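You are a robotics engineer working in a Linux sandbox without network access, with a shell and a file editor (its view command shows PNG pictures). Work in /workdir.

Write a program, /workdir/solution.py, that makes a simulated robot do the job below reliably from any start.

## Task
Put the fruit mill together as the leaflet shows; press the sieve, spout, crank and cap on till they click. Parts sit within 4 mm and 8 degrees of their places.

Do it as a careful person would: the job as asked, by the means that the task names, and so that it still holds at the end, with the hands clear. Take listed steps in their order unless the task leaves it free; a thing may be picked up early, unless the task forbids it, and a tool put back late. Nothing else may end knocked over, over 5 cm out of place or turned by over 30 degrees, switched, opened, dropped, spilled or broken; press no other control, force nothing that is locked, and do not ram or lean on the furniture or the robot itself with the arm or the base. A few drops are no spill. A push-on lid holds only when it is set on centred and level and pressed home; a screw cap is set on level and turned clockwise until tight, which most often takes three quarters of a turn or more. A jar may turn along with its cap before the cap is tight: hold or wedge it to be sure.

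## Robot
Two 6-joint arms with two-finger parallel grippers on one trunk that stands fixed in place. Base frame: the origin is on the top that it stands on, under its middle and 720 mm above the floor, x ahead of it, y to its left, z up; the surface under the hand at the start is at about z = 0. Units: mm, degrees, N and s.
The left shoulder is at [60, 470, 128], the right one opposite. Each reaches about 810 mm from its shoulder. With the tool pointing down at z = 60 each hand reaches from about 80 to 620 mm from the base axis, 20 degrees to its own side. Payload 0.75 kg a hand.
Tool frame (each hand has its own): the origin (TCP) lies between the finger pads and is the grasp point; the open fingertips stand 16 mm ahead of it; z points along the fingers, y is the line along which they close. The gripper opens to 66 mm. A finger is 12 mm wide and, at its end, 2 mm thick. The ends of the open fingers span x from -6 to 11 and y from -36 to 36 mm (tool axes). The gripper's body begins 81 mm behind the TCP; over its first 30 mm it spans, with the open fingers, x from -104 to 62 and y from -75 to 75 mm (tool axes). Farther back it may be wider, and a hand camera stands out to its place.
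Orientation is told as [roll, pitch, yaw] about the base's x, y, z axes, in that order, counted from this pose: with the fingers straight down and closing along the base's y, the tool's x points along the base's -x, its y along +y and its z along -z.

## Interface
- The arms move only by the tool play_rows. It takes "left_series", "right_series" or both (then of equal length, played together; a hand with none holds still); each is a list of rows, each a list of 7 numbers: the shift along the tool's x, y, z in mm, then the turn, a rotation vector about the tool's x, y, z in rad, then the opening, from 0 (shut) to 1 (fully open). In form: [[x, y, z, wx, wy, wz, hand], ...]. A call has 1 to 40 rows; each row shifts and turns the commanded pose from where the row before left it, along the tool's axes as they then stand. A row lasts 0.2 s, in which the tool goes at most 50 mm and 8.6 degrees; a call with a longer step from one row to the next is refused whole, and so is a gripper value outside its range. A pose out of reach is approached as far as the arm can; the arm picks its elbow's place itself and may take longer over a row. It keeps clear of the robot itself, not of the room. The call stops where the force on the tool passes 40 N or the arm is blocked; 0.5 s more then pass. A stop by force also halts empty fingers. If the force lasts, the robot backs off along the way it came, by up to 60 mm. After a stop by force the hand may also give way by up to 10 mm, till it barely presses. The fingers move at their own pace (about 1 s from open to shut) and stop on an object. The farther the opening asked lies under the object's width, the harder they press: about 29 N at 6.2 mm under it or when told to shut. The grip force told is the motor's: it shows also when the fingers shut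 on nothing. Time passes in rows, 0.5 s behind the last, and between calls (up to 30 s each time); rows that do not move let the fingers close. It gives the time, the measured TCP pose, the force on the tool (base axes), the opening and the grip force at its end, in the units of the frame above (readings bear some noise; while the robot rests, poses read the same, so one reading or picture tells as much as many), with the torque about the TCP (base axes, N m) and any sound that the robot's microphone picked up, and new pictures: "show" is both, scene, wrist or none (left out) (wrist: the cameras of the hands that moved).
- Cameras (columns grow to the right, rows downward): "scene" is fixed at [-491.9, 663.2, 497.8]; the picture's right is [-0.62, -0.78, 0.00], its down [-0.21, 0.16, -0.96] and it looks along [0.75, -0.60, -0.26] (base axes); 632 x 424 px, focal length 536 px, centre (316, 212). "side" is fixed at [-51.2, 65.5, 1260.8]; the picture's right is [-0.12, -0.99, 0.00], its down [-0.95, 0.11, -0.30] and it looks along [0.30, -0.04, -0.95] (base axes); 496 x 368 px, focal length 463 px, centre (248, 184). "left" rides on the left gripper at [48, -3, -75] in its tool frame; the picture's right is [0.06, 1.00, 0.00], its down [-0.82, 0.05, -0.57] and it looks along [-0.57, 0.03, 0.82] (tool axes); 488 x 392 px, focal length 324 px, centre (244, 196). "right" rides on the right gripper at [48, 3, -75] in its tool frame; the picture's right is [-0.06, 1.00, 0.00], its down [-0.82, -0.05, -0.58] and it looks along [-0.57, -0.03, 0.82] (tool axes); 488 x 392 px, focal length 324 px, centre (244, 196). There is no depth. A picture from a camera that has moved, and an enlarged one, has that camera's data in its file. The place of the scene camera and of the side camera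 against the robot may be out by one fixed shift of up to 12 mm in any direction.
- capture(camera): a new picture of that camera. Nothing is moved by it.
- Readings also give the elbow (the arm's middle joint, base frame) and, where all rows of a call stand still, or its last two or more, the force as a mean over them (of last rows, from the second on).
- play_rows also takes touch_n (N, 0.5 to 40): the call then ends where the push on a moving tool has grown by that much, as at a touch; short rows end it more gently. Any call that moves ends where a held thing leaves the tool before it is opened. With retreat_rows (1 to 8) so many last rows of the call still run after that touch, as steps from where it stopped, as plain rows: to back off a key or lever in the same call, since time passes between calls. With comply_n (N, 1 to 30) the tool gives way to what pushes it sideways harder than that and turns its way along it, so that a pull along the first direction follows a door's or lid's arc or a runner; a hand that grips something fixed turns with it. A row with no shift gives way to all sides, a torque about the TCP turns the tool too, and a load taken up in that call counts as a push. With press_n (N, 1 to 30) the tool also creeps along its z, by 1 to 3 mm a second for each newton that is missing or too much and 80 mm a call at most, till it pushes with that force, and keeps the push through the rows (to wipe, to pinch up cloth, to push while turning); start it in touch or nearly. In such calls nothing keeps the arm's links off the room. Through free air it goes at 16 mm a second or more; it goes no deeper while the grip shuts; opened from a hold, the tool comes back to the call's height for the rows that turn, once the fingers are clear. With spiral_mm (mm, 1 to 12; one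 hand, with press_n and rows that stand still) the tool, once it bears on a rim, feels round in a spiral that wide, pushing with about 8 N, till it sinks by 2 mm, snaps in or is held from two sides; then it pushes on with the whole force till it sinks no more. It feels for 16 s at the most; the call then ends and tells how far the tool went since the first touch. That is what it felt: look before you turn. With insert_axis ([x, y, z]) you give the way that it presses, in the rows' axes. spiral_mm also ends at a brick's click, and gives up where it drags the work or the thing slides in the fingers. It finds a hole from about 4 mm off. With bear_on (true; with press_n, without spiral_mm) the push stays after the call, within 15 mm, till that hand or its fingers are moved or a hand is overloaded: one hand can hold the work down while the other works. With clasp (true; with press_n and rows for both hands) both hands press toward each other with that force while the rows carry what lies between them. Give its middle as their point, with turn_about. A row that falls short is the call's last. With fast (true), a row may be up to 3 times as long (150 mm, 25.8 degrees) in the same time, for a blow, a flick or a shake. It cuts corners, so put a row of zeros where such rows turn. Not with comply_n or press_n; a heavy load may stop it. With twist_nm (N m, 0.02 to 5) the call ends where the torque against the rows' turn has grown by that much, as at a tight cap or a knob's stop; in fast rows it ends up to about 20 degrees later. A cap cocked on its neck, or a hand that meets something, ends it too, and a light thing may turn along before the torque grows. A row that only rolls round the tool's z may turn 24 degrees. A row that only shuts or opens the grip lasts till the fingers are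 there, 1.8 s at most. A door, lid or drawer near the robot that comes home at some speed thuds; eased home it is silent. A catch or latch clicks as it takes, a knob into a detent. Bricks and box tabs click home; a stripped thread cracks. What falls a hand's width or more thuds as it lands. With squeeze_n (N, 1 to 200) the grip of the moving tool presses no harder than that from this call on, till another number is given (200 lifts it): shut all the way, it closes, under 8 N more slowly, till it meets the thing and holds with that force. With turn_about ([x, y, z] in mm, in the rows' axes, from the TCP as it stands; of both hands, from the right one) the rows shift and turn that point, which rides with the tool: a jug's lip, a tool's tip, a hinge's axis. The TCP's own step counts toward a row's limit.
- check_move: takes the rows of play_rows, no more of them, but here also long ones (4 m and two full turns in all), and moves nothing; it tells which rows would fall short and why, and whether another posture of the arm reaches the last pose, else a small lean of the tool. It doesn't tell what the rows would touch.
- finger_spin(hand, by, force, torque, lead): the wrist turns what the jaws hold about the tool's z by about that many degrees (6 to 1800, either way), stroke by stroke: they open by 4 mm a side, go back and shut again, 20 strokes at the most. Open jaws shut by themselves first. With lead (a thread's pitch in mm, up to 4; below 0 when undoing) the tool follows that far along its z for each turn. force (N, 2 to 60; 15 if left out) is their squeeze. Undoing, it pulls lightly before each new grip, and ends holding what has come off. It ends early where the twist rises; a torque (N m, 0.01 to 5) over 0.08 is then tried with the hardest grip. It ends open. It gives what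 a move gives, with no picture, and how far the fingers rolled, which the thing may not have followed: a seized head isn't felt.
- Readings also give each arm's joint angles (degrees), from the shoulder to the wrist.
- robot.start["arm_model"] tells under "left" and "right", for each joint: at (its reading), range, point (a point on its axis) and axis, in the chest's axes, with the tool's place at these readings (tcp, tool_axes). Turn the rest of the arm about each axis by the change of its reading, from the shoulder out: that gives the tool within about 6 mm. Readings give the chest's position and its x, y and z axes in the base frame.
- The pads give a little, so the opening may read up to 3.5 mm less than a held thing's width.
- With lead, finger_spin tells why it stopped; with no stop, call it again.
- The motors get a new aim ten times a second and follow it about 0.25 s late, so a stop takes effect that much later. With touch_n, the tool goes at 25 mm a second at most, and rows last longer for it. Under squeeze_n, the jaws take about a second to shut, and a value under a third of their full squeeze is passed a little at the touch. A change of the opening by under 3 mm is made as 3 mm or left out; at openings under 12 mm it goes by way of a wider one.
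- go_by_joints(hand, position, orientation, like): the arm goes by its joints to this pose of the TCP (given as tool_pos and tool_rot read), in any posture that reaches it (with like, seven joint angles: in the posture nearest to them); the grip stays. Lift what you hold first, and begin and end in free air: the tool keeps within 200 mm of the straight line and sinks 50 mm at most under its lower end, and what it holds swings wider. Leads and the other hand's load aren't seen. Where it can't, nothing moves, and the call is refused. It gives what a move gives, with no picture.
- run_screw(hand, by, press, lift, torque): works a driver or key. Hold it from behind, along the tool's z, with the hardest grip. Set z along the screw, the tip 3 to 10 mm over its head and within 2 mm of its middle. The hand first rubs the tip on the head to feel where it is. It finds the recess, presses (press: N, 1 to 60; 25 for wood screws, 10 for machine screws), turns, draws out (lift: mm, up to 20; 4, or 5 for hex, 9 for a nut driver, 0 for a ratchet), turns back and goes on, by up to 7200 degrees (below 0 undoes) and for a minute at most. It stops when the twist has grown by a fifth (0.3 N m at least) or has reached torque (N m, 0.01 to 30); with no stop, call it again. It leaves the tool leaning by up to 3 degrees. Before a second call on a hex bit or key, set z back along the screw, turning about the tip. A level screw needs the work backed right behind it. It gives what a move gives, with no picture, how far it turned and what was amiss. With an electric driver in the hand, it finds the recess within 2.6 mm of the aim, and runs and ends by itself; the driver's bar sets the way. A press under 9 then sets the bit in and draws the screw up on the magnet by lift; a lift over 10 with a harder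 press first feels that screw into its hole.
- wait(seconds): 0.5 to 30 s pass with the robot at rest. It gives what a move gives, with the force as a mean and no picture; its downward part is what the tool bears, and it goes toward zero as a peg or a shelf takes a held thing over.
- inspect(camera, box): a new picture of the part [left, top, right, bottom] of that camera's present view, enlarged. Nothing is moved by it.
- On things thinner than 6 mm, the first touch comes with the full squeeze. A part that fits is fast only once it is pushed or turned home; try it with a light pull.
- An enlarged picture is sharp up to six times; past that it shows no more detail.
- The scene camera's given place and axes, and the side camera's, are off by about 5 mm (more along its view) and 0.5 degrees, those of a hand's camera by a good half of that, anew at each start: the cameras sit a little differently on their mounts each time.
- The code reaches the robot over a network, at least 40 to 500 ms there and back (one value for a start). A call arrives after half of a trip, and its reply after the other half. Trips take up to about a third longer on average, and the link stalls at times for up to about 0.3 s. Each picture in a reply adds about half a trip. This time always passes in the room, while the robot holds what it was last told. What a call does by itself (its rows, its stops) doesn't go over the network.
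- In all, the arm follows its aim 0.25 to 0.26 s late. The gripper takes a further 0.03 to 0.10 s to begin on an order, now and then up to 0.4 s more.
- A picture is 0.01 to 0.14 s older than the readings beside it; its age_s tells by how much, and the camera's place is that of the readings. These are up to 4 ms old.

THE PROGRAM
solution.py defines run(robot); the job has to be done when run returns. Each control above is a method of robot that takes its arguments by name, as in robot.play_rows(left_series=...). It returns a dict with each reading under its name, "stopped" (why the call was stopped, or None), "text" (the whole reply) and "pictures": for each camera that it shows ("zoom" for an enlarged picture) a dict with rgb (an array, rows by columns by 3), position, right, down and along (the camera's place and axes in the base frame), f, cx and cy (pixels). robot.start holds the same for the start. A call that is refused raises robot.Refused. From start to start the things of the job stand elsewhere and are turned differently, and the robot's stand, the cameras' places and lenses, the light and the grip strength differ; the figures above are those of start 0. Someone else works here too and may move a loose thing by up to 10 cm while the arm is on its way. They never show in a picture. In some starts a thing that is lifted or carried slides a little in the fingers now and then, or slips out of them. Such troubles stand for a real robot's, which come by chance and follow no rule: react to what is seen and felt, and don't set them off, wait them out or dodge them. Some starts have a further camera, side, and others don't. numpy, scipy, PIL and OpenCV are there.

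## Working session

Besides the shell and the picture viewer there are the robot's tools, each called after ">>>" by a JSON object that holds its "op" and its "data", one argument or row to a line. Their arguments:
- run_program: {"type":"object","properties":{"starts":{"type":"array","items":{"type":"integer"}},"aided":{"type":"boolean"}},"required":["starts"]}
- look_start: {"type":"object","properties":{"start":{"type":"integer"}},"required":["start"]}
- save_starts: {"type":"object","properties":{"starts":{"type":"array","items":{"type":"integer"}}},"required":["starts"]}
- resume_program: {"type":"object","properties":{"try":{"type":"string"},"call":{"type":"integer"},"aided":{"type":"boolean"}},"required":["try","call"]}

Start 0 reads:
time: 0.0
left_tool_pos: [397.1, 469.4, 278.0]
left_tool_rot: [0.0, 0.5, -0.1]
left_ft_force: [0.1, -0.8, -0.6]
left_torque: [-0.02, -0.02, 0.0]
left_finger_gap: 66.0
left_gripper_force: 0.1
left_joint angles: [0.1, -3.2, 0.0, 84.2, 0.0, 99.6, 0.0]
left_elbow: [103.0, 470.1, 431.0]
right_tool_pos: [311.5, -279.1, 283.1]
right_tool_rot: [-0.3, 0.5, 0.1]
right_ft_force: [0.2, 0.1, 0.6]
right_torque: [0.04, -0.02, -0.04]
right_finger_gap: 66.0
right_gripper_force: 0.1
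right_joint angles: [37.1, -7.1, 0.0, 87.6, 0.1, 100.1, 37.1]
right_elbow: [77.1, -456.9, 432.9]
chest position: [0.0, 0.1, 128.1]
chest axes: [[1.0, 0.0, 0.0], [0.0, 1.0, 0.0], [0.0, 0.0, 1.0]]
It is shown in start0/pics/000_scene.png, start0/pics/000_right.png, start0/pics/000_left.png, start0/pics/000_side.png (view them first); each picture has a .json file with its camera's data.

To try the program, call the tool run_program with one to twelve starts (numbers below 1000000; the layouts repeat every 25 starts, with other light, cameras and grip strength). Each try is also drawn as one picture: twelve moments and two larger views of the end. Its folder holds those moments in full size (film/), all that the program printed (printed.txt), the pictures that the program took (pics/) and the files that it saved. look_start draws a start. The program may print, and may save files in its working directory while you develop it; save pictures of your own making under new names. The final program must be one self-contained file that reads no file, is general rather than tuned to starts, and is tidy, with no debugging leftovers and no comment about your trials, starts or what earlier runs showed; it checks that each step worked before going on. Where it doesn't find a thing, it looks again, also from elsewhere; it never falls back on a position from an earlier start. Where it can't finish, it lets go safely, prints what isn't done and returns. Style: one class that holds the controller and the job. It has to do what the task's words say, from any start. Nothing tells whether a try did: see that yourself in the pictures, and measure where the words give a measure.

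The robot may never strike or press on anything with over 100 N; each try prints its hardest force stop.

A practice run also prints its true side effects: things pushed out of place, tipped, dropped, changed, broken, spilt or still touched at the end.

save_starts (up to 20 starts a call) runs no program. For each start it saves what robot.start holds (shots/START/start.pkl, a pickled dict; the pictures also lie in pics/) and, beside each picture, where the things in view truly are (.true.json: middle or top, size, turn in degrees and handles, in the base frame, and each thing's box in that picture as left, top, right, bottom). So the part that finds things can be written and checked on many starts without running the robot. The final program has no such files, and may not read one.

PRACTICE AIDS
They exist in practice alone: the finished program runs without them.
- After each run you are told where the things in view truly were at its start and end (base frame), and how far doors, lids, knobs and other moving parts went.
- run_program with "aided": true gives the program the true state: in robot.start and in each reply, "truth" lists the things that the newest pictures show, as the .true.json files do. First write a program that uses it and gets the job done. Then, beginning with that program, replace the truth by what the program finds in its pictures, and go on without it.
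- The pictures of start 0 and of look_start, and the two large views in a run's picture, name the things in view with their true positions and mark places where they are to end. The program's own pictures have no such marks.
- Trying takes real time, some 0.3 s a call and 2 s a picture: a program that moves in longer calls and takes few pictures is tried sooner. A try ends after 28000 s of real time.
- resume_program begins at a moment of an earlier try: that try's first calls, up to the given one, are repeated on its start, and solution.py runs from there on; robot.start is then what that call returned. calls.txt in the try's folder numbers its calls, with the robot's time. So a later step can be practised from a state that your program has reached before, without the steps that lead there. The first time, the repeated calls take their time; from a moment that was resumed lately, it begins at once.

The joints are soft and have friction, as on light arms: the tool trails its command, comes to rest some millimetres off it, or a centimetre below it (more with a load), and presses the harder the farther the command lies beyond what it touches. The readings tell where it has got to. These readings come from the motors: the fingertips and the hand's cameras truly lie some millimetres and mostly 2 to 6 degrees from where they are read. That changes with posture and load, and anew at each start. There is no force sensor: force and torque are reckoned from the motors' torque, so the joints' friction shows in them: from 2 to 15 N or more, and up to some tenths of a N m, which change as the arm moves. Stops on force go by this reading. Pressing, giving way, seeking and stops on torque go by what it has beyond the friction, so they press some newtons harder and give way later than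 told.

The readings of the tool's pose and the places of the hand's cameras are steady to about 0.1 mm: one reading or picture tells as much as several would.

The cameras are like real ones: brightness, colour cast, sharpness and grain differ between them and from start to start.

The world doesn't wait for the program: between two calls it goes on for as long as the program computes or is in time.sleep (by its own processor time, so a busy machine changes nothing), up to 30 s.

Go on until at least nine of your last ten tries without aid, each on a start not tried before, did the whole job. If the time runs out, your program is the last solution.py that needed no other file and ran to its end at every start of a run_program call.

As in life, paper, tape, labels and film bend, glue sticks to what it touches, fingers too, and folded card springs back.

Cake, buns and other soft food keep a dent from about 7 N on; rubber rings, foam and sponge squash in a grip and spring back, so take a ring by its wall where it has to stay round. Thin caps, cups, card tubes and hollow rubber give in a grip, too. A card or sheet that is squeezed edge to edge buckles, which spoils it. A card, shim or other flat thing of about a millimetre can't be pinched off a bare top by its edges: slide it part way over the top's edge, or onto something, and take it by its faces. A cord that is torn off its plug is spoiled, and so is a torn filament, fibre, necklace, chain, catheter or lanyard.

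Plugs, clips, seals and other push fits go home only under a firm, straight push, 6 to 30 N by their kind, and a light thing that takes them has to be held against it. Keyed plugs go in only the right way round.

```bash
cd /workdir; ls -laR . | head -50; cat start0/pics/*.json; nproc; free -g
```

```text
.:
total 16
drwxr-xr-x  4 agent agent 4096 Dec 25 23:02 .
drwxr-xr-x 22 root  root  4096 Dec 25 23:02 ..
drwxr-xr-x  2 agent agent 4096 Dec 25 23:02 pics
drwxr-xr-x  3 agent agent 4096 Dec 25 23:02 start0

./pics:
total 8
drwxr-xr-x 2 agent agent 4096 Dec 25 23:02 .
drwxr-xr-x 4 agent agent 4096 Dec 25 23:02 ..

./start0:
total 12
drwxr-xr-x 3 agent agent 4096 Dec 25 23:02 .
drwxr-xr-x 4 agent agent 4096 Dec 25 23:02 ..
drwxr-xr-x 2 agent agent 4096 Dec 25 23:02 pics

./start0/pics:
total 1232
drwxr-xr-x 2 agent agent   4096 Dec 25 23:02 .
drwxr-xr-x 3 agent agent   4096 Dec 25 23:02 ..
-rw-r--r-- 1 agent agent    195 Jan  1  1970 000_left.json
-rw-r--r-- 1 agent agent 250421 Jan  1  1970 000_left.png
-rw-r--r-- 1 agent agent    197 Jan  1  1970 000_right.json
-rw-r--r-- 1 agent agent 290234 Jan  1  1970 000_right.png
-rw-r--r-- 1 agent agent    196 Jan  1  1970 000_scene.json
-rw-r--r-- 1 agent agent 384764 Jan  1  1970 000_scene.png
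-rw-r--r-- 1 agent agent    196 Jan  1  1970 000_side.json
-rw-r--r-- 1 agent agent 307071 Jan  1  1970 000_side.png
{"position": [349.9, 467.0, 354.0], "right": [-0.0595, 0.9982, 0.0002], "down": [0.8218, 0.0489, 0.5677], "along": [0.5667, 0.0339, -0.8232], "f": 323.9, "cx": 244.0, "cy": 196.0, "age_s": 0.049}{"position": [265.3, -276.0, 359.4], "right": [0.0577, 0.9984, -0.0062], "down": [0.8213, -0.044, 0.5687], "along": [0.5675, -0.0379, -0.8225], "f": 323.9, "cx": 244.0, "cy": 196.0, "age_s": 0.024}{"position": [-491.9, 663.2, 497.8], "right": [-0.623, -0.7822, 0.0], "down": [-0.2055, 0.1637, -0.9649], "along": [0.7547, -0.6012, -0.2627], "f": 535.6, "cx": 316.0, "cy": 212.0, "age_s": 0.115}{"position": [-51.2, 65.5, 1260.8], "right": [-0.1174, -0.9931, 0.0], "down": [-0.9477, 0.1121, -0.2987], "along": [0.2966, -0.0351, -0.9543], "f": 463.3, "cx": 248.0, "cy": 184.0, "age_s": 0.091}2
               total        used        free      shared  buff/cache   available
Mem:               3           0           3           0           0           3
Swap:              0           0           0
```

View /workdir/start0/pics/000_scene.png

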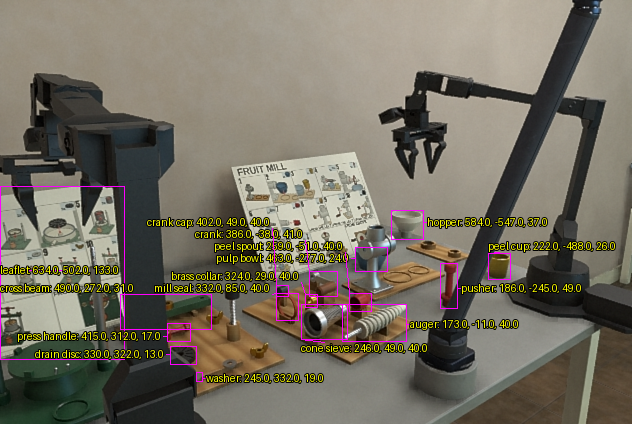

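View /workdir/start0/pics/000_side.png

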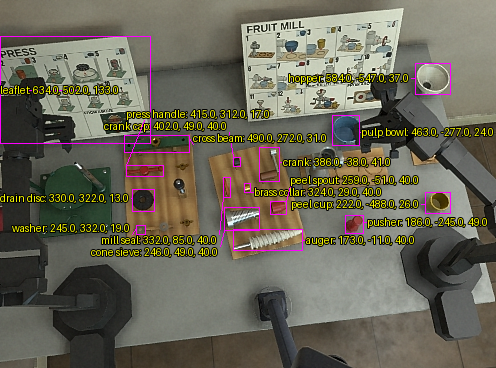

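View /workdir/start0/pics/000_left.png

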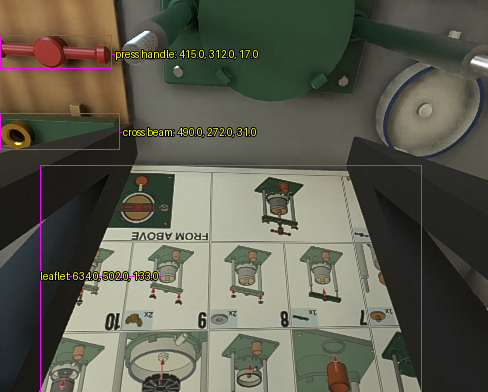

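View /workdir/start0/pics/000_right.png

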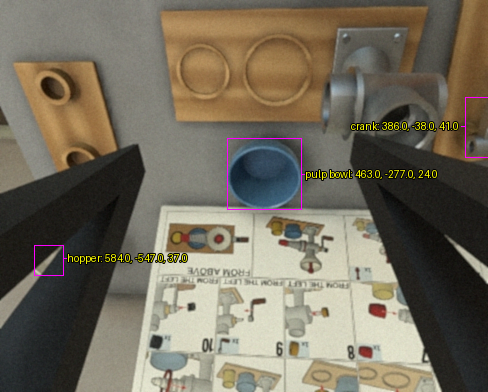

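>>> {"op": "save_starts", "data": {
  "starts": [0,1,2,3,4,5,6,7,8,9,10,11,12,13,14,15,16,17,18,19]
}}

```text
shots/0: start.pkl, pics/000_scene.true.json, pics/000_right.true.json, pics/000_left.true.json, pics/000_side.true.json
shots/1: start.pkl, pics/000_scene.true.json, pics/000_right.true.json, pics/000_left.true.json, pics/000_side.true.json
shots/2: start.pkl, pics/000_scene.true.json, pics/000_right.true.json, pics/000_left.true.json, pics/000_side.true.json
shots/3: start.pkl, pics/000_scene.true.json, pics/000_right.true.json, pics/000_left.true.json, pics/000_side.true.json
shots/4: start.pkl, pics/000_scene.true.json, pics/000_right.true.json, pics/000_left.true.json, pics/000_side.true.json
shots/5: start.pkl, pics/000_scene.true.json, pics/000_right.true.json, pics/000_left.true.json, pics/000_side.true.json
shots/6: start.pkl, pics/000_scene.true.json, pics/000_right.true.json, pics/000_left.true.json, pics/000_side.true.json
shots/7: start.pkl, pics/000_scene.true.json, pics/000_right.true.json, pics/000_left.true.json, pics/000_side.true.json
shots/8: start.pkl, pics/000_scene.true.json, pics/000_right.true.json, pics/000_left.true.json, pics/000_side.true.json
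shots/9: start.pkl, pics/000_scene.true.json, pics/000_right.true.json, pics/000_left.true.json, pics/000_side.true.json
shots/10: start.pkl, pics/000_scene.true.json, pics/000_right.true.json, pics/000_left.true.json, pics/000_side.true.json
shots/11: start.pkl, pics/000_scene.true.json, pics/000_right.true.json, pics/000_left.true.json, pics/000_side.true.json
shots/12: start.pkl, pics/000_scene.true.json, pics/000_right.true.json, pics/000_left.true.json, pics/000_side.true.json
shots/13: start.pkl, pics/000_scene.true.json, pics/000_right.true.json, pics/000_left.true.json, pics/000_side.true.json
shots/14: start.pkl, pics/000_scene.true.json, pics/000_right.true.json, pics/000_left.true.json, pics/000_side.true.json
shots/15: start.pkl, pics/000_scene.true.json, pics/000_right.true.json, pics/000_left.true.json, pics/000_side.true.json
shots/16: start.pkl, pics/000_scene.true.json, pics/000_right.true.json, pics/000_left.true.json, pics/000_side.true.json
shots/17: start.pkl, pics/000_scene.true.json, pics/000_right.true.json, pics/000_left.true.json, pics/000_side.true.json
shots/18: start.pkl, pics/000_scene.true.json, pics/000_right.true.json, pics/000_left.true.json, pics/000_side.true.json
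shots/19: start.pkl, pics/000_scene.true.json, pics/000_right.true.json, pics/000_left.true.json, pics/000_side.true.json
```

```bash
cd /workdir; ls -R shots | head -40; cat shots/0/pics/*side.true.json; echo; python3 -V; pip list 2>/dev/null
```

```text
shots:
0
1
10
11
12
13
14
15
16
17
18
19
2
3
4
5
6
7
8
9

shots/0:
pics
start.pkl

shots/0/pics:
000_left.json
000_left.png
000_left.true.json
000_right.json
000_right.png
000_right.true.json
000_scene.json
000_scene.png
000_scene.true.json
000_side.json
000_side.png
000_side.true.json

{"time_s": 0.0, "things": [{"name": "pulp bowl", "centre": [463.0, -277.0, 24.0], "size": [84.0, 82.0, 48.0], "yaw": 107.0, "tilt": 0, "foot_top_z": [0.0, 48.0], "box": [332, 115, 359, 145]}, {"name": "peel cup", "centre": [222.0, -488.0, 26.0], "size": [52.0, 51.0, 52.0], "yaw": -63.0, "tilt": 0, "foot_top_z": [0.0, 52.0], "box": [425, 192, 450, 213]}, {"name": "auger", "centre": [173.0, -11.0, 40.0], "size": [32.0, 32.0, 188.0], "yaw": -88.0, "tilt": 90, "foot_top_z": [24.0, 56.0], "box": [233, 229, 302, 250]}, {"name": "mill seal", "centre": [332.0, 85.0, 40.0], "size": [54.0, 54.0, 6.0], "yaw": -5.0, "tilt": 90, "foot_top_z": [13.0, 67.0], "box": [223, 177, 230, 197]}, {"name": "brass collar", "centre": [324.0, 29.0, 40.0], "size": [23.0, 23.0, 12.0], "yaw": -117.0, "tilt": 90, "foot_top_z": [28.0, 52.0], "box": [244, 183, 250, 192]}, {"name": "hopper", "centre": [584.0, -547.0, 37.0], "size": [92.0, 92.0, 74.0], "yaw": -8.0, "tilt": 0, "foot_top_z": [0.0, 74.0], "box": [415, 63, 450, 94]}, {"name": "pusher", "centre": [186.0, -245.0, 49.0], "size": [35.0, 35.0, 98.0], "yaw": 77.0, "tilt": 0, "foot_top_z": [0.0, 98.0], "box": [345, 215, 363, 233]}, {"name": "cone sieve", "centre": [246.0, 49.0, 40.0], "size": [54.0, 54.0, 88.0], "yaw":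 96.0, "tilt": 90, "foot_top_z": [13.0, 67.0], "box": [224, 207, 259, 230]}, {"name": "peel spout", "centre": [259.0, -51.0, 40.0], "size": [31.0, 31.0, 36.0], "yaw": 96.0, "tilt": 90, "foot_top_z": [25.0, 55.0], "box": [270, 201, 286, 214]}, {"name": "crank", "centre": [386.0, -38.0, 41.0], "size": [86.0, 21.0, 62.0], "yaw": 8.0, "tilt": 90, "foot_top_z": [29.0, 52.0], "box": [259, 147, 279, 181]}, {"name": "crank cap", "centre": [402.0, 49.0, 40.0], "size": [21.0, 21.0, 18.0], "yaw": 101.0, "tilt": 90, "foot_top_z": [29.0, 51.0], "box": [233, 157, 240, 166]}, {"name": "leaflet", "centre": [634.0, 502.0, 133.0], "size": [420.0, 193.0, 265.0], "yaw": -90.0, "tilt": 0, "foot_top_z": [0.0, 265.0], "box": [0, 36, 150, 143]}, {"name": "press handle", "centre": [415.0, 312.0, 17.0], "size": [104.0, 25.0, 18.0], "yaw": -90.0, "tilt": 0, "foot_top_z": [8.0, 26.0], "box": [126, 165, 163, 176]}, {"name": "drain disc", "centre": [330.0, 322.0, 13.0], "size": [59.0, 59.0, 10.0], "yaw": -90.0, "tilt": 0, "foot_top_z": [8.0, 18.0], "box": [132, 189, 154, 211]}, {"name": "washer", "centre": [245.0, 332.0, 19.0], "size": [23.0, 23.0, 3.0], "yaw": -90.0, "tilt": 0, "foot_top_z": [17.0, 20.0], "box": [136, 225, 145, 234]}, {"name": "cross beam", "centre": [490.0, 272.0, 31.0], "size": [184.0, 28.0, 26.0], "yaw": -90.0, "tilt": 0, "foot_top_z": [18.0, 44.0], "box": [124, 135, 189, 152]}]}
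Python 3.13.15
```

```bash
cd /workdir; python3 -c "
import pickle,json
s=pickle.load(open('shots/0/start.pkl','rb'))
for k,v in s.items():
    if k=='pictures':
        for c,p in v.items(): print(c,{a:(b if a!='rgb' else b.shape) for a,b in p.items()})
    else: print(k,v)
import numpy, scipy, cv2, PIL
print(numpy.__version__, scipy.__version__, cv2.__version__)
"
python3 - <<'E'
from PIL import Image
import os
for cam in ['scene','side']:
  W=Image.new('RGB',(632*4,424*5))
  for i in range(20):
    p=f'/workdir/shots/{i}/pics/000_{cam}.png'
    if os.path.exists(p):
        im=Image.open(p); W.paste(im,((i%4)*632,(i//4)*424))
  W.save(f'/workdir/pics/all_{cam}.png')
E
```

```text
stopped None
text time: 0.0
left_tool_pos: [397.1, 469.4, 278.0]
left_tool_rot: [0.0, 0.5, -0.1]
left_ft_force: [0.1, -0.8, -0.6]
left_torque: [-0.02, -0.02, 0.0]
left_finger_gap: 66.0
left_gripper_force: 0.1
left_joint angles: [0.1, -3.2, 0.0, 84.2, 0.0, 99.6, 0.0]
left_elbow: [103.0, 470.1, 431.0]
right_tool_pos: [311.5, -279.1, 283.1]
right_tool_rot: [-0.3, 0.5, 0.1]
right_ft_force: [0.2, 0.1, 0.6]
right_torque: [0.04, -0.02, -0.04]
right_finger_gap: 66.0
right_gripper_force: 0.1
right_joint angles: [37.1, -7.1, 0.0, 87.6, 0.1, 100.1, 37.1]
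right_elbow: [77.1, -456.9, 432.9]
chest position: [0.0, 0.1, 128.1]
chest axes: [[1.0, 0.0, 0.0], [0.0, 1.0, 0.0], [0.0, 0.0, 1.0]]
time 0.0
left_tool_pos [397.1, 469.4, 278.0]
left_tool_rot [0.0, 0.5, -0.1]
left_ft_force [0.1, -0.8, -0.6]
left_torque [-0.02, -0.02, 0.0]
left_finger_gap 66.0
left_gripper_force 0.1
left_joint angles [0.1, -3.2, 0.0, 84.2, 0.0, 99.6, 0.0]
left_elbow [103.0, 470.1, 431.0]
right_tool_pos [311.5, -279.1, 283.1]
right_tool_rot [-0.3, 0.5, 0.1]
right_ft_force [0.2, 0.1, 0.6]
right_torque [0.04, -0.02, -0.04]
right_finger_gap 66.0
right_gripper_force 0.1
right_joint angles [37.1, -7.1, 0.0, 87.6, 0.1, 100.1, 37.1]
right_elbow [77.1, -456.9, 432.9]
chest position [0.0, 0.1, 128.1]
chest axes [[1.0, 0.0, 0.0], [0.0, 1.0, 0.0], [0.0, 0.0, 1.0]]
scene {'position': array([-491.9,  663.2,  497.8]), 'right': array([-0.623 , -0.7822,  0.    ]), 'down': array([-0.2055,  0.1637, -0.9649]), 'along': array([ 0.7547, -0.6012, -0.2627]), 'f': 535.6, 'cx': 316.0, 'cy': 212.0, 'age_s': 0.115, 'rgb': (424, 632, 3)}
right {'position': array([ 265.3, -276. ,  359.4]), 'right': array([ 0.0577,  0.9984, -0.0062]), 'down': array([ 0.8213, -0.044 ,  0.5687]), 'along': array([ 0.5675, -0.0379, -0.8225]), 'f': 323.9, 'cx': 244.0, 'cy': 196.0, 'age_s': 0.024, 'rgb': (392, 488, 3)}
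left {'position': array([349.9, 467. , 354. ]), 'right': array([-5.950e-02,  9.982e-01,  2.000e-04]), 'down': array([0.8218, 0.0489, 0.5677]), 'along': array([ 0.5667,  0.0339, -0.8232]), 'f': 323.9, 'cx': 244.0, 'cy': 196.0, 'age_s': 0.049, 'rgb': (392, 488, 3)}
side {'position': array([ -51.2,   65.5, 1260.8]), 'right': array([-0.1174, -0.9931,  0.    ]), 'down': array([-0.9477,  0.1121, -0.2987]), 'along': array([ 0.2966, -0.0351, -0.9543]), 'f': 463.3, 'cx': 248.0, 'cy': 184.0, 'age_s': 0.091, 'rgb': (368, 496, 3)}
arm_model {'left': {'at': [0.11, -3.21, 0.0, 84.23, -0.02, 99.56, -0.03], 'range': [[-175.0, 175.0], [-104.0, 70.0], [0.0, 0.0], [2.0, 178.0], [-175.0, 175.0], [-105.0, 126.0], [-175.0, 175.0]], 'point': [[60.0, 470.0, -48.0], [60.0, 470.0, 0.0], [60.0, 470.0, 0.0], [102.7, 469.9, 302.9], [300.2, 469.5, 334.1], [399.0, 469.4, 349.7], [397.9, 469.4, 245.0]], 'axis': [[0.0, 0.0, -1.0], [0.0019, 1.0, 0.0], [0.0, 0.0, 0.0], [0.0019, 1.0, 0.0], [-0.9877, 0.0019, -0.1561], [0.0019, 1.0, 0.0003], [0.0101, -0.0003, 1.0]], 'slides': [False, False, False, False, False, False, False], 'tcp': [397.1, 469.4, 150.0], 'tool_axes': [[-1.0, 0.0015, 0.0093], [0.0015, 1.0, 0.0003], [-0.0093, 0.0003, -1.0]]}, 'right': {'at': [37.14, -7.13, 0.0, 87.6, 0.11, 100.12, 37.06], 'range': [[-175.0, 175.0], [-104.0, 70.0], [0.0, 0.0], [2.0, 178.0], [-175.0, 175.0], [-105.0, 126.0], [-175.0, 175.0]], 'point': [[60.0, -470.0, -48.0], [60.0, -470.0, 0.0], [60.0, -470.0, 0.0], [77.4, -456.8, 305.1], [234.7, -337.7, 338.2], [313.3, -278.2, 354.8], [312.3, -278.7, 250.0]], 'axis': [[0.0, 0.0, 1.0], [-0.6038, 0.7972, 0.0], [0.0, 0.0, 0.0], [-0.6038, 0.7972, 0.0], [0.7862, 0.5954, 0.1656], [-0.604, 0.797, 0.0019], [-0.0093, -0.0046, -0.9999]], 'slides': [False, False, False, False, False, False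, False], 'tcp': [311.5, -279.1, 155.0], 'tool_axes': [[-1.0, -0.001, 0.0085], [-0.001, 1.0, -0.0046], [-0.0085, -0.0046, -1.0]]}}
2.3.5 1.16.1 4.12.0
```

View /workdir/pics/all_scene.png

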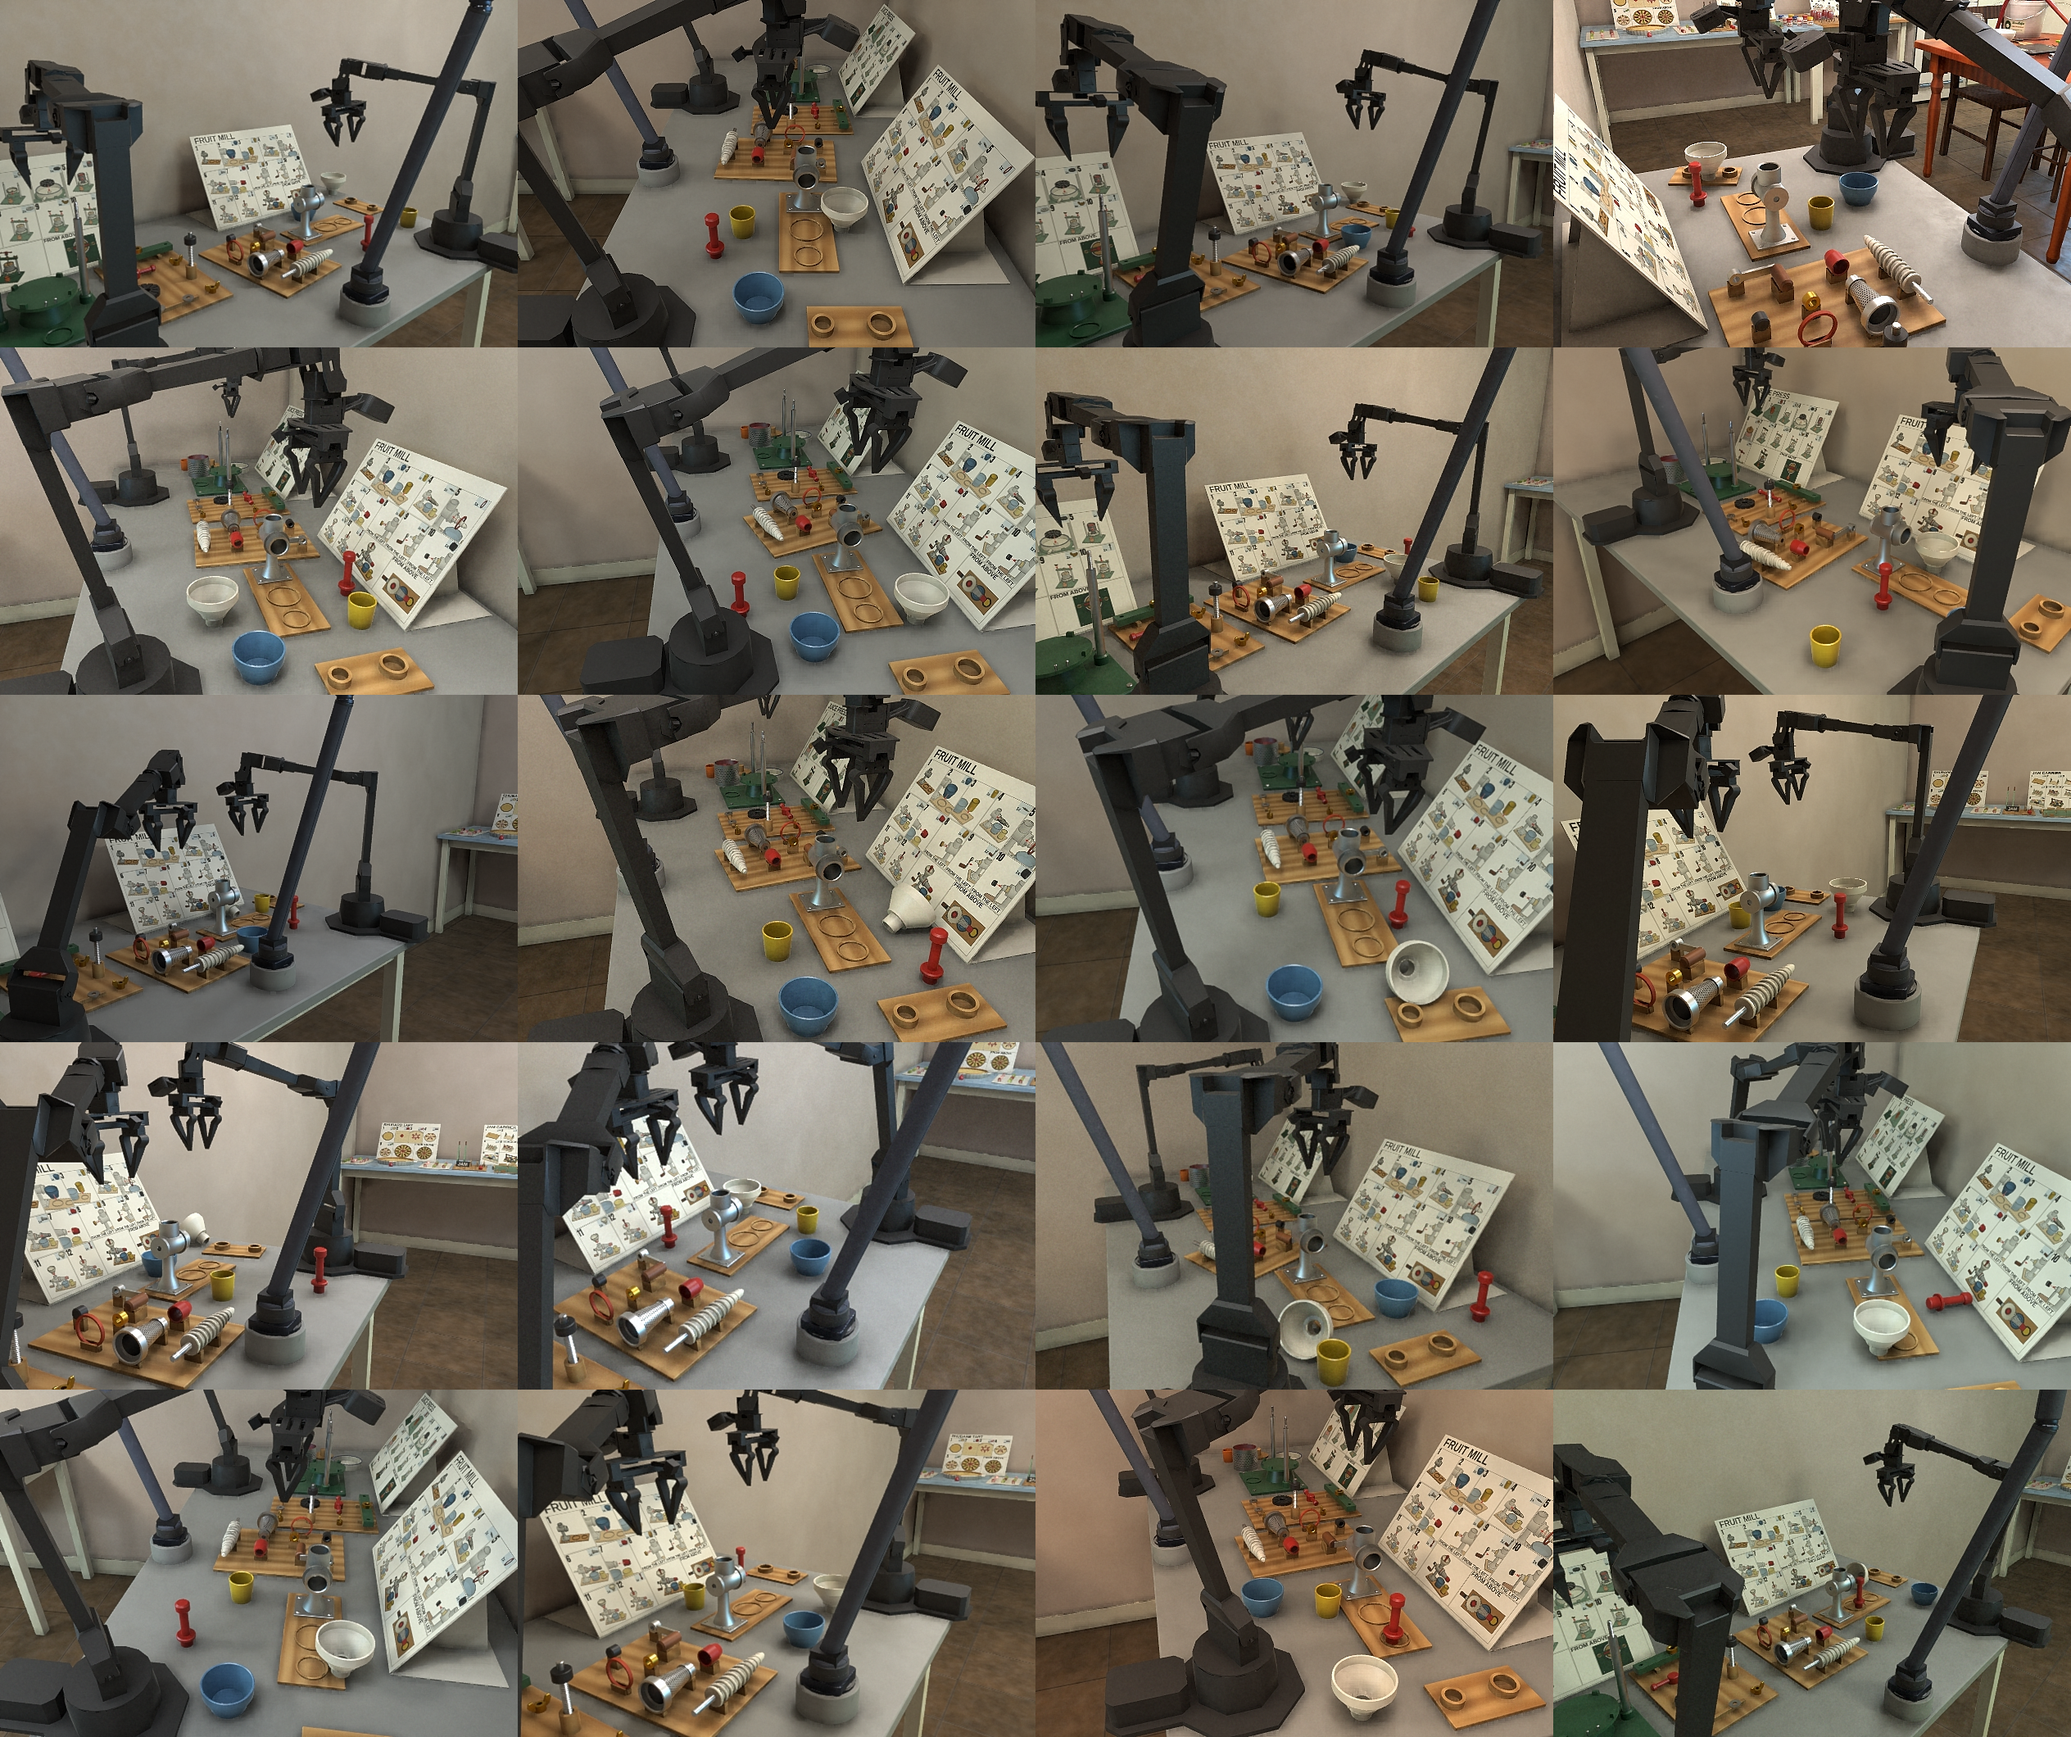

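View /workdir/pics/all_side.png

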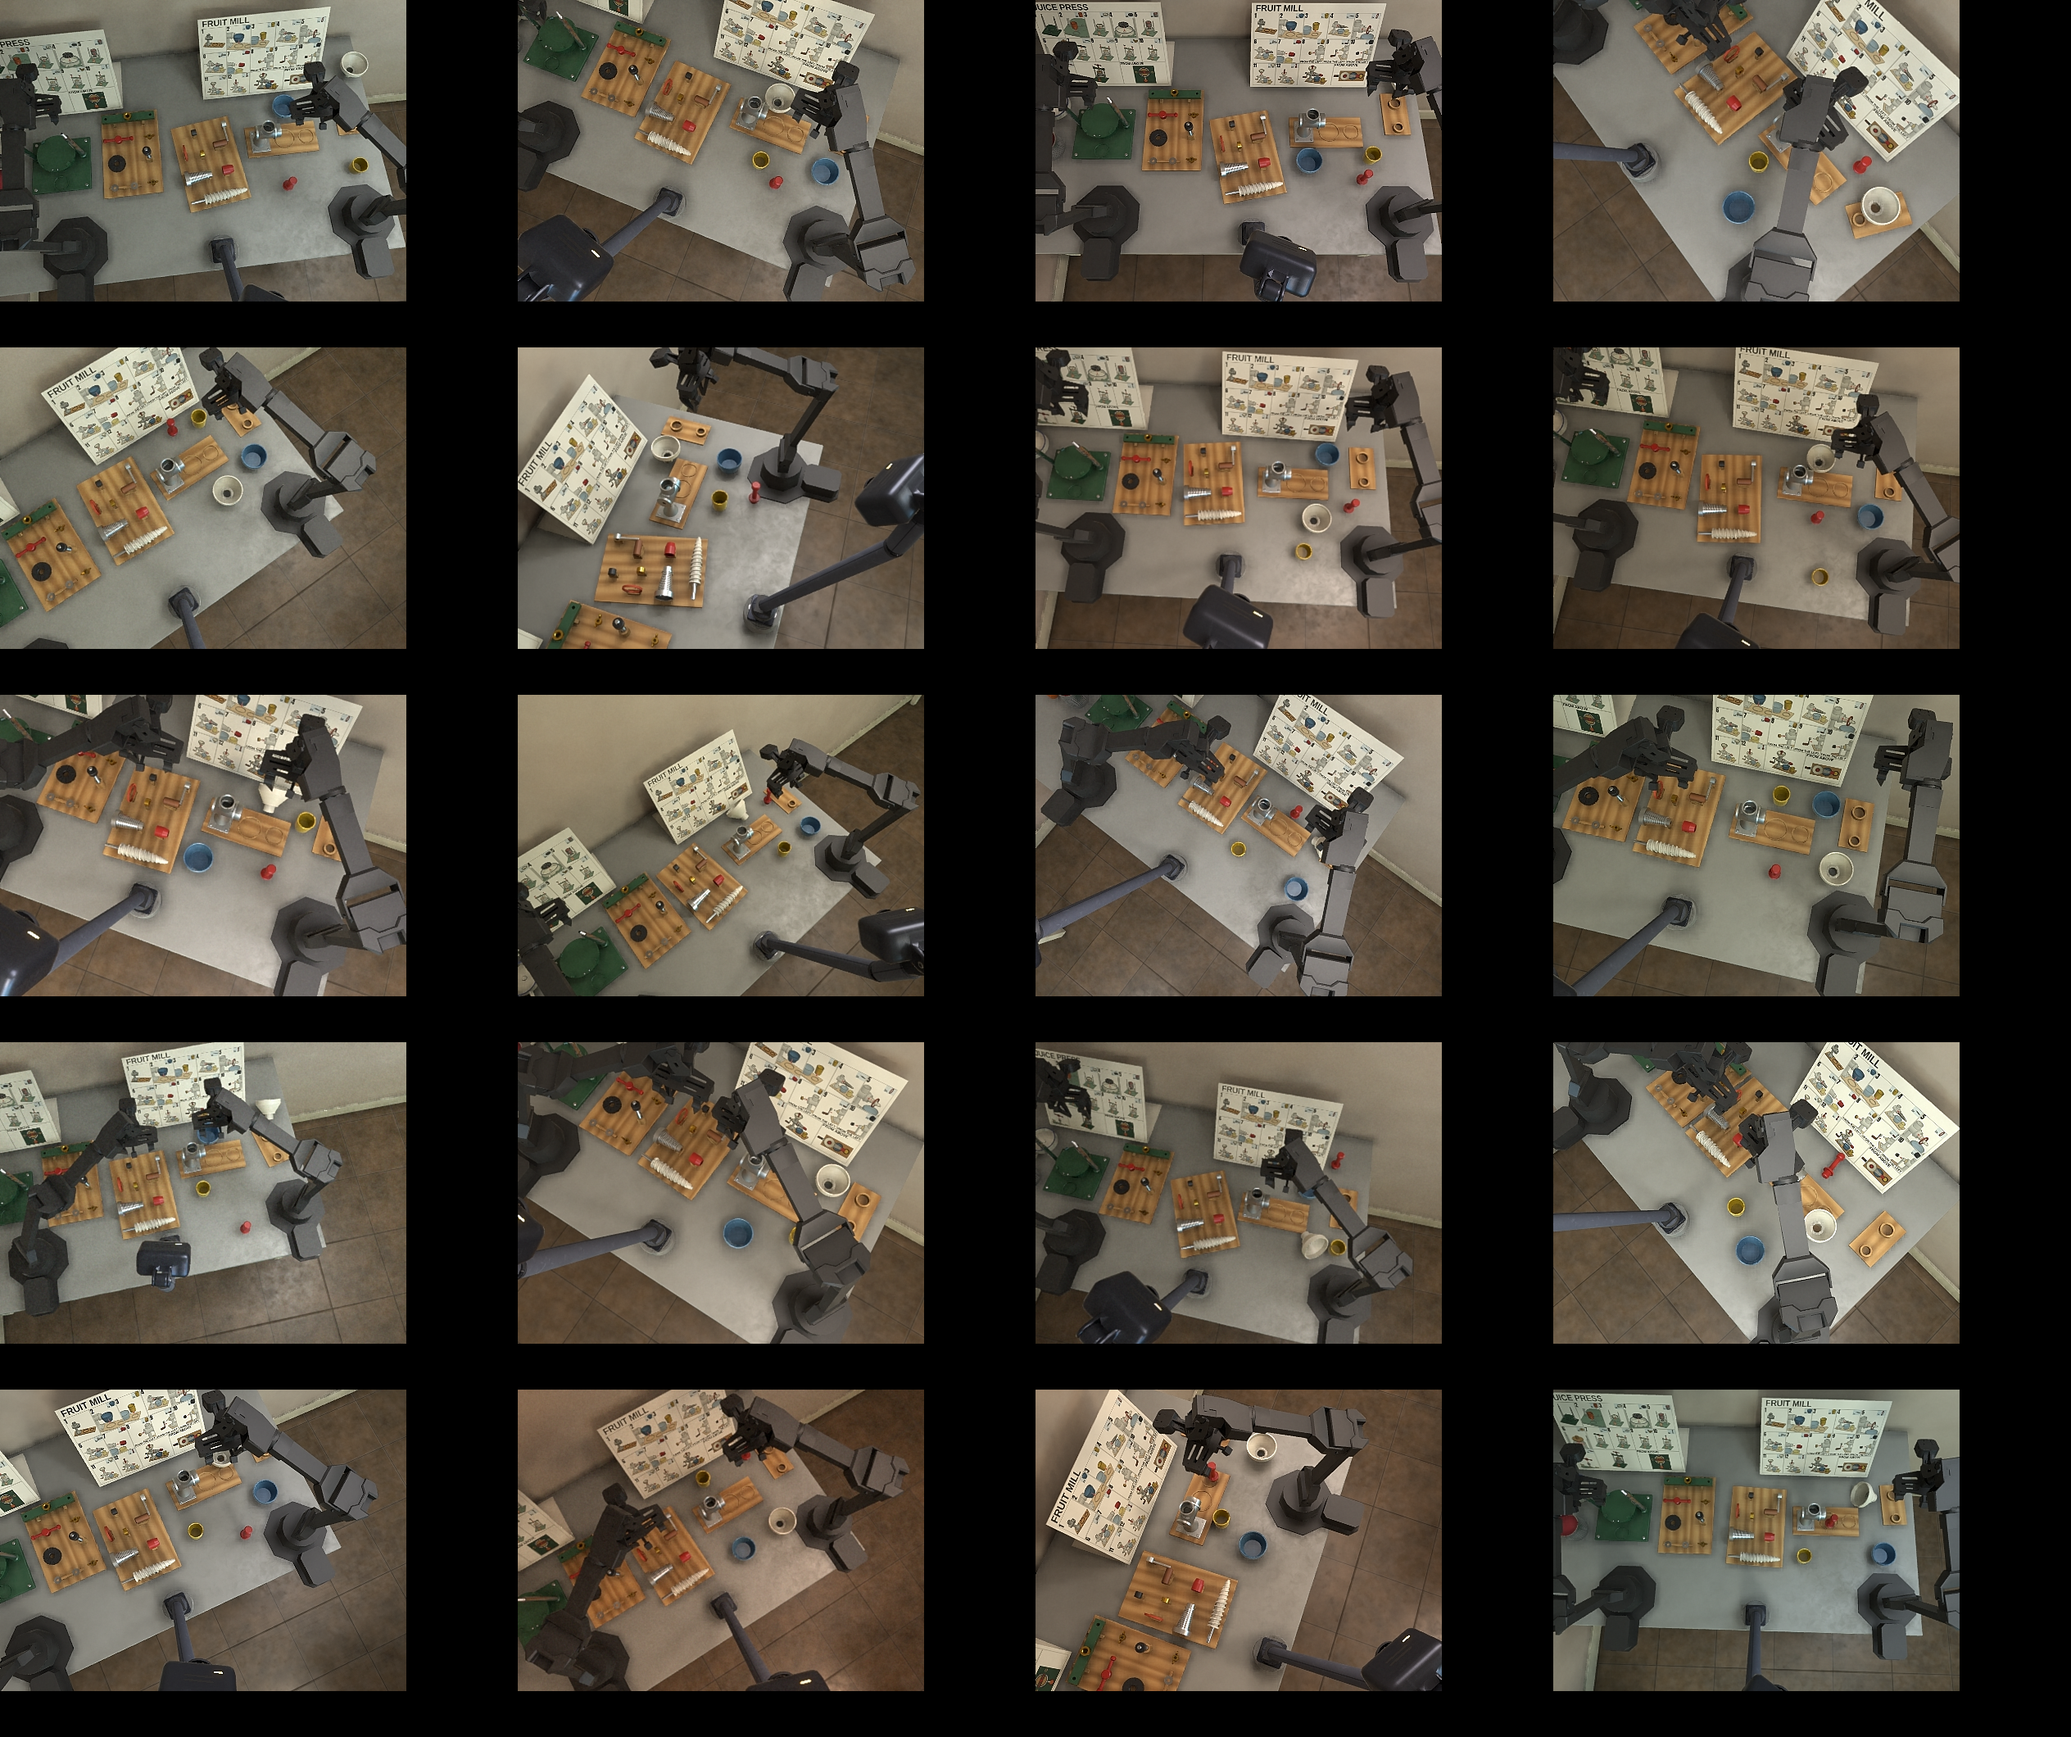

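>>> {"op": "save_starts", "data": {
  "starts": [20,21,22,23,24,25,26,27,28,29,30,31,32,33,34,35,36,37,38,39]
}}

```text
shots/20: start.pkl, pics/000_scene.true.json, pics/000_right.true.json, pics/000_left.true.json, pics/000_side.true.json
shots/21: start.pkl, pics/000_scene.true.json, pics/000_right.true.json, pics/000_left.true.json, pics/000_side.true.json
shots/22: start.pkl, pics/000_scene.true.json, pics/000_right.true.json, pics/000_left.true.json, pics/000_side.true.json
shots/23: start.pkl, pics/000_scene.true.json, pics/000_right.true.json, pics/000_left.true.json, pics/000_side.true.json
shots/24: start.pkl, pics/000_scene.true.json, pics/000_right.true.json, pics/000_left.true.json, pics/000_side.true.json
shots/25: start.pkl, pics/000_scene.true.json, pics/000_right.true.json, pics/000_left.true.json, pics/000_side.true.json
shots/26: start.pkl, pics/000_scene.true.json, pics/000_right.true.json, pics/000_left.true.json, pics/000_side.true.json
shots/27: start.pkl, pics/000_scene.true.json, pics/000_right.true.json, pics/000_left.true.json, pics/000_side.true.json
shots/28: start.pkl, pics/000_scene.true.json, pics/000_right.true.json, pics/000_left.true.json, pics/000_side.true.json
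shots/29: start.pkl, pics/000_scene.true.json, pics/000_right.true.json, pics/000_left.true.json, pics/000_side.true.json
shots/30: start.pkl, pics/000_scene.true.json, pics/000_right.true.json, pics/000_left.true.json, pics/000_side.true.json
shots/31: start.pkl, pics/000_scene.true.json, pics/000_right.true.json, pics/000_left.true.json, pics/000_side.true.json
shots/32: start.pkl, pics/000_scene.true.json, pics/000_right.true.json, pics/000_left.true.json, pics/000_side.true.json
shots/33: start.pkl, pics/000_scene.true.json, pics/000_right.true.json, pics/000_left.true.json, pics/000_side.true.json
shots/34: start.pkl, pics/000_scene.true.json, pics/000_right.true.json, pics/000_left.true.json, pics/000_side.true.json
shots/35: start.pkl, pics/000_scene.true.json, pics/000_right.true.json, pics/000_left.true.json, pics/000_side.true.json
shots/36: start.pkl, pics/000_scene.true.json, pics/000_right.true.json, pics/000_left.true.json, pics/000_side.true.json
shots/37: start.pkl, pics/000_scene.true.json, pics/000_right.true.json, pics/000_left.true.json, pics/000_side.true.json
shots/38: start.pkl, pics/000_scene.true.json, pics/000_right.true.json, pics/000_left.true.json, pics/000_side.true.json
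shots/39: start.pkl, pics/000_scene.true.json, pics/000_right.true.json, pics/000_left.true.json, pics/000_side.true.json
```

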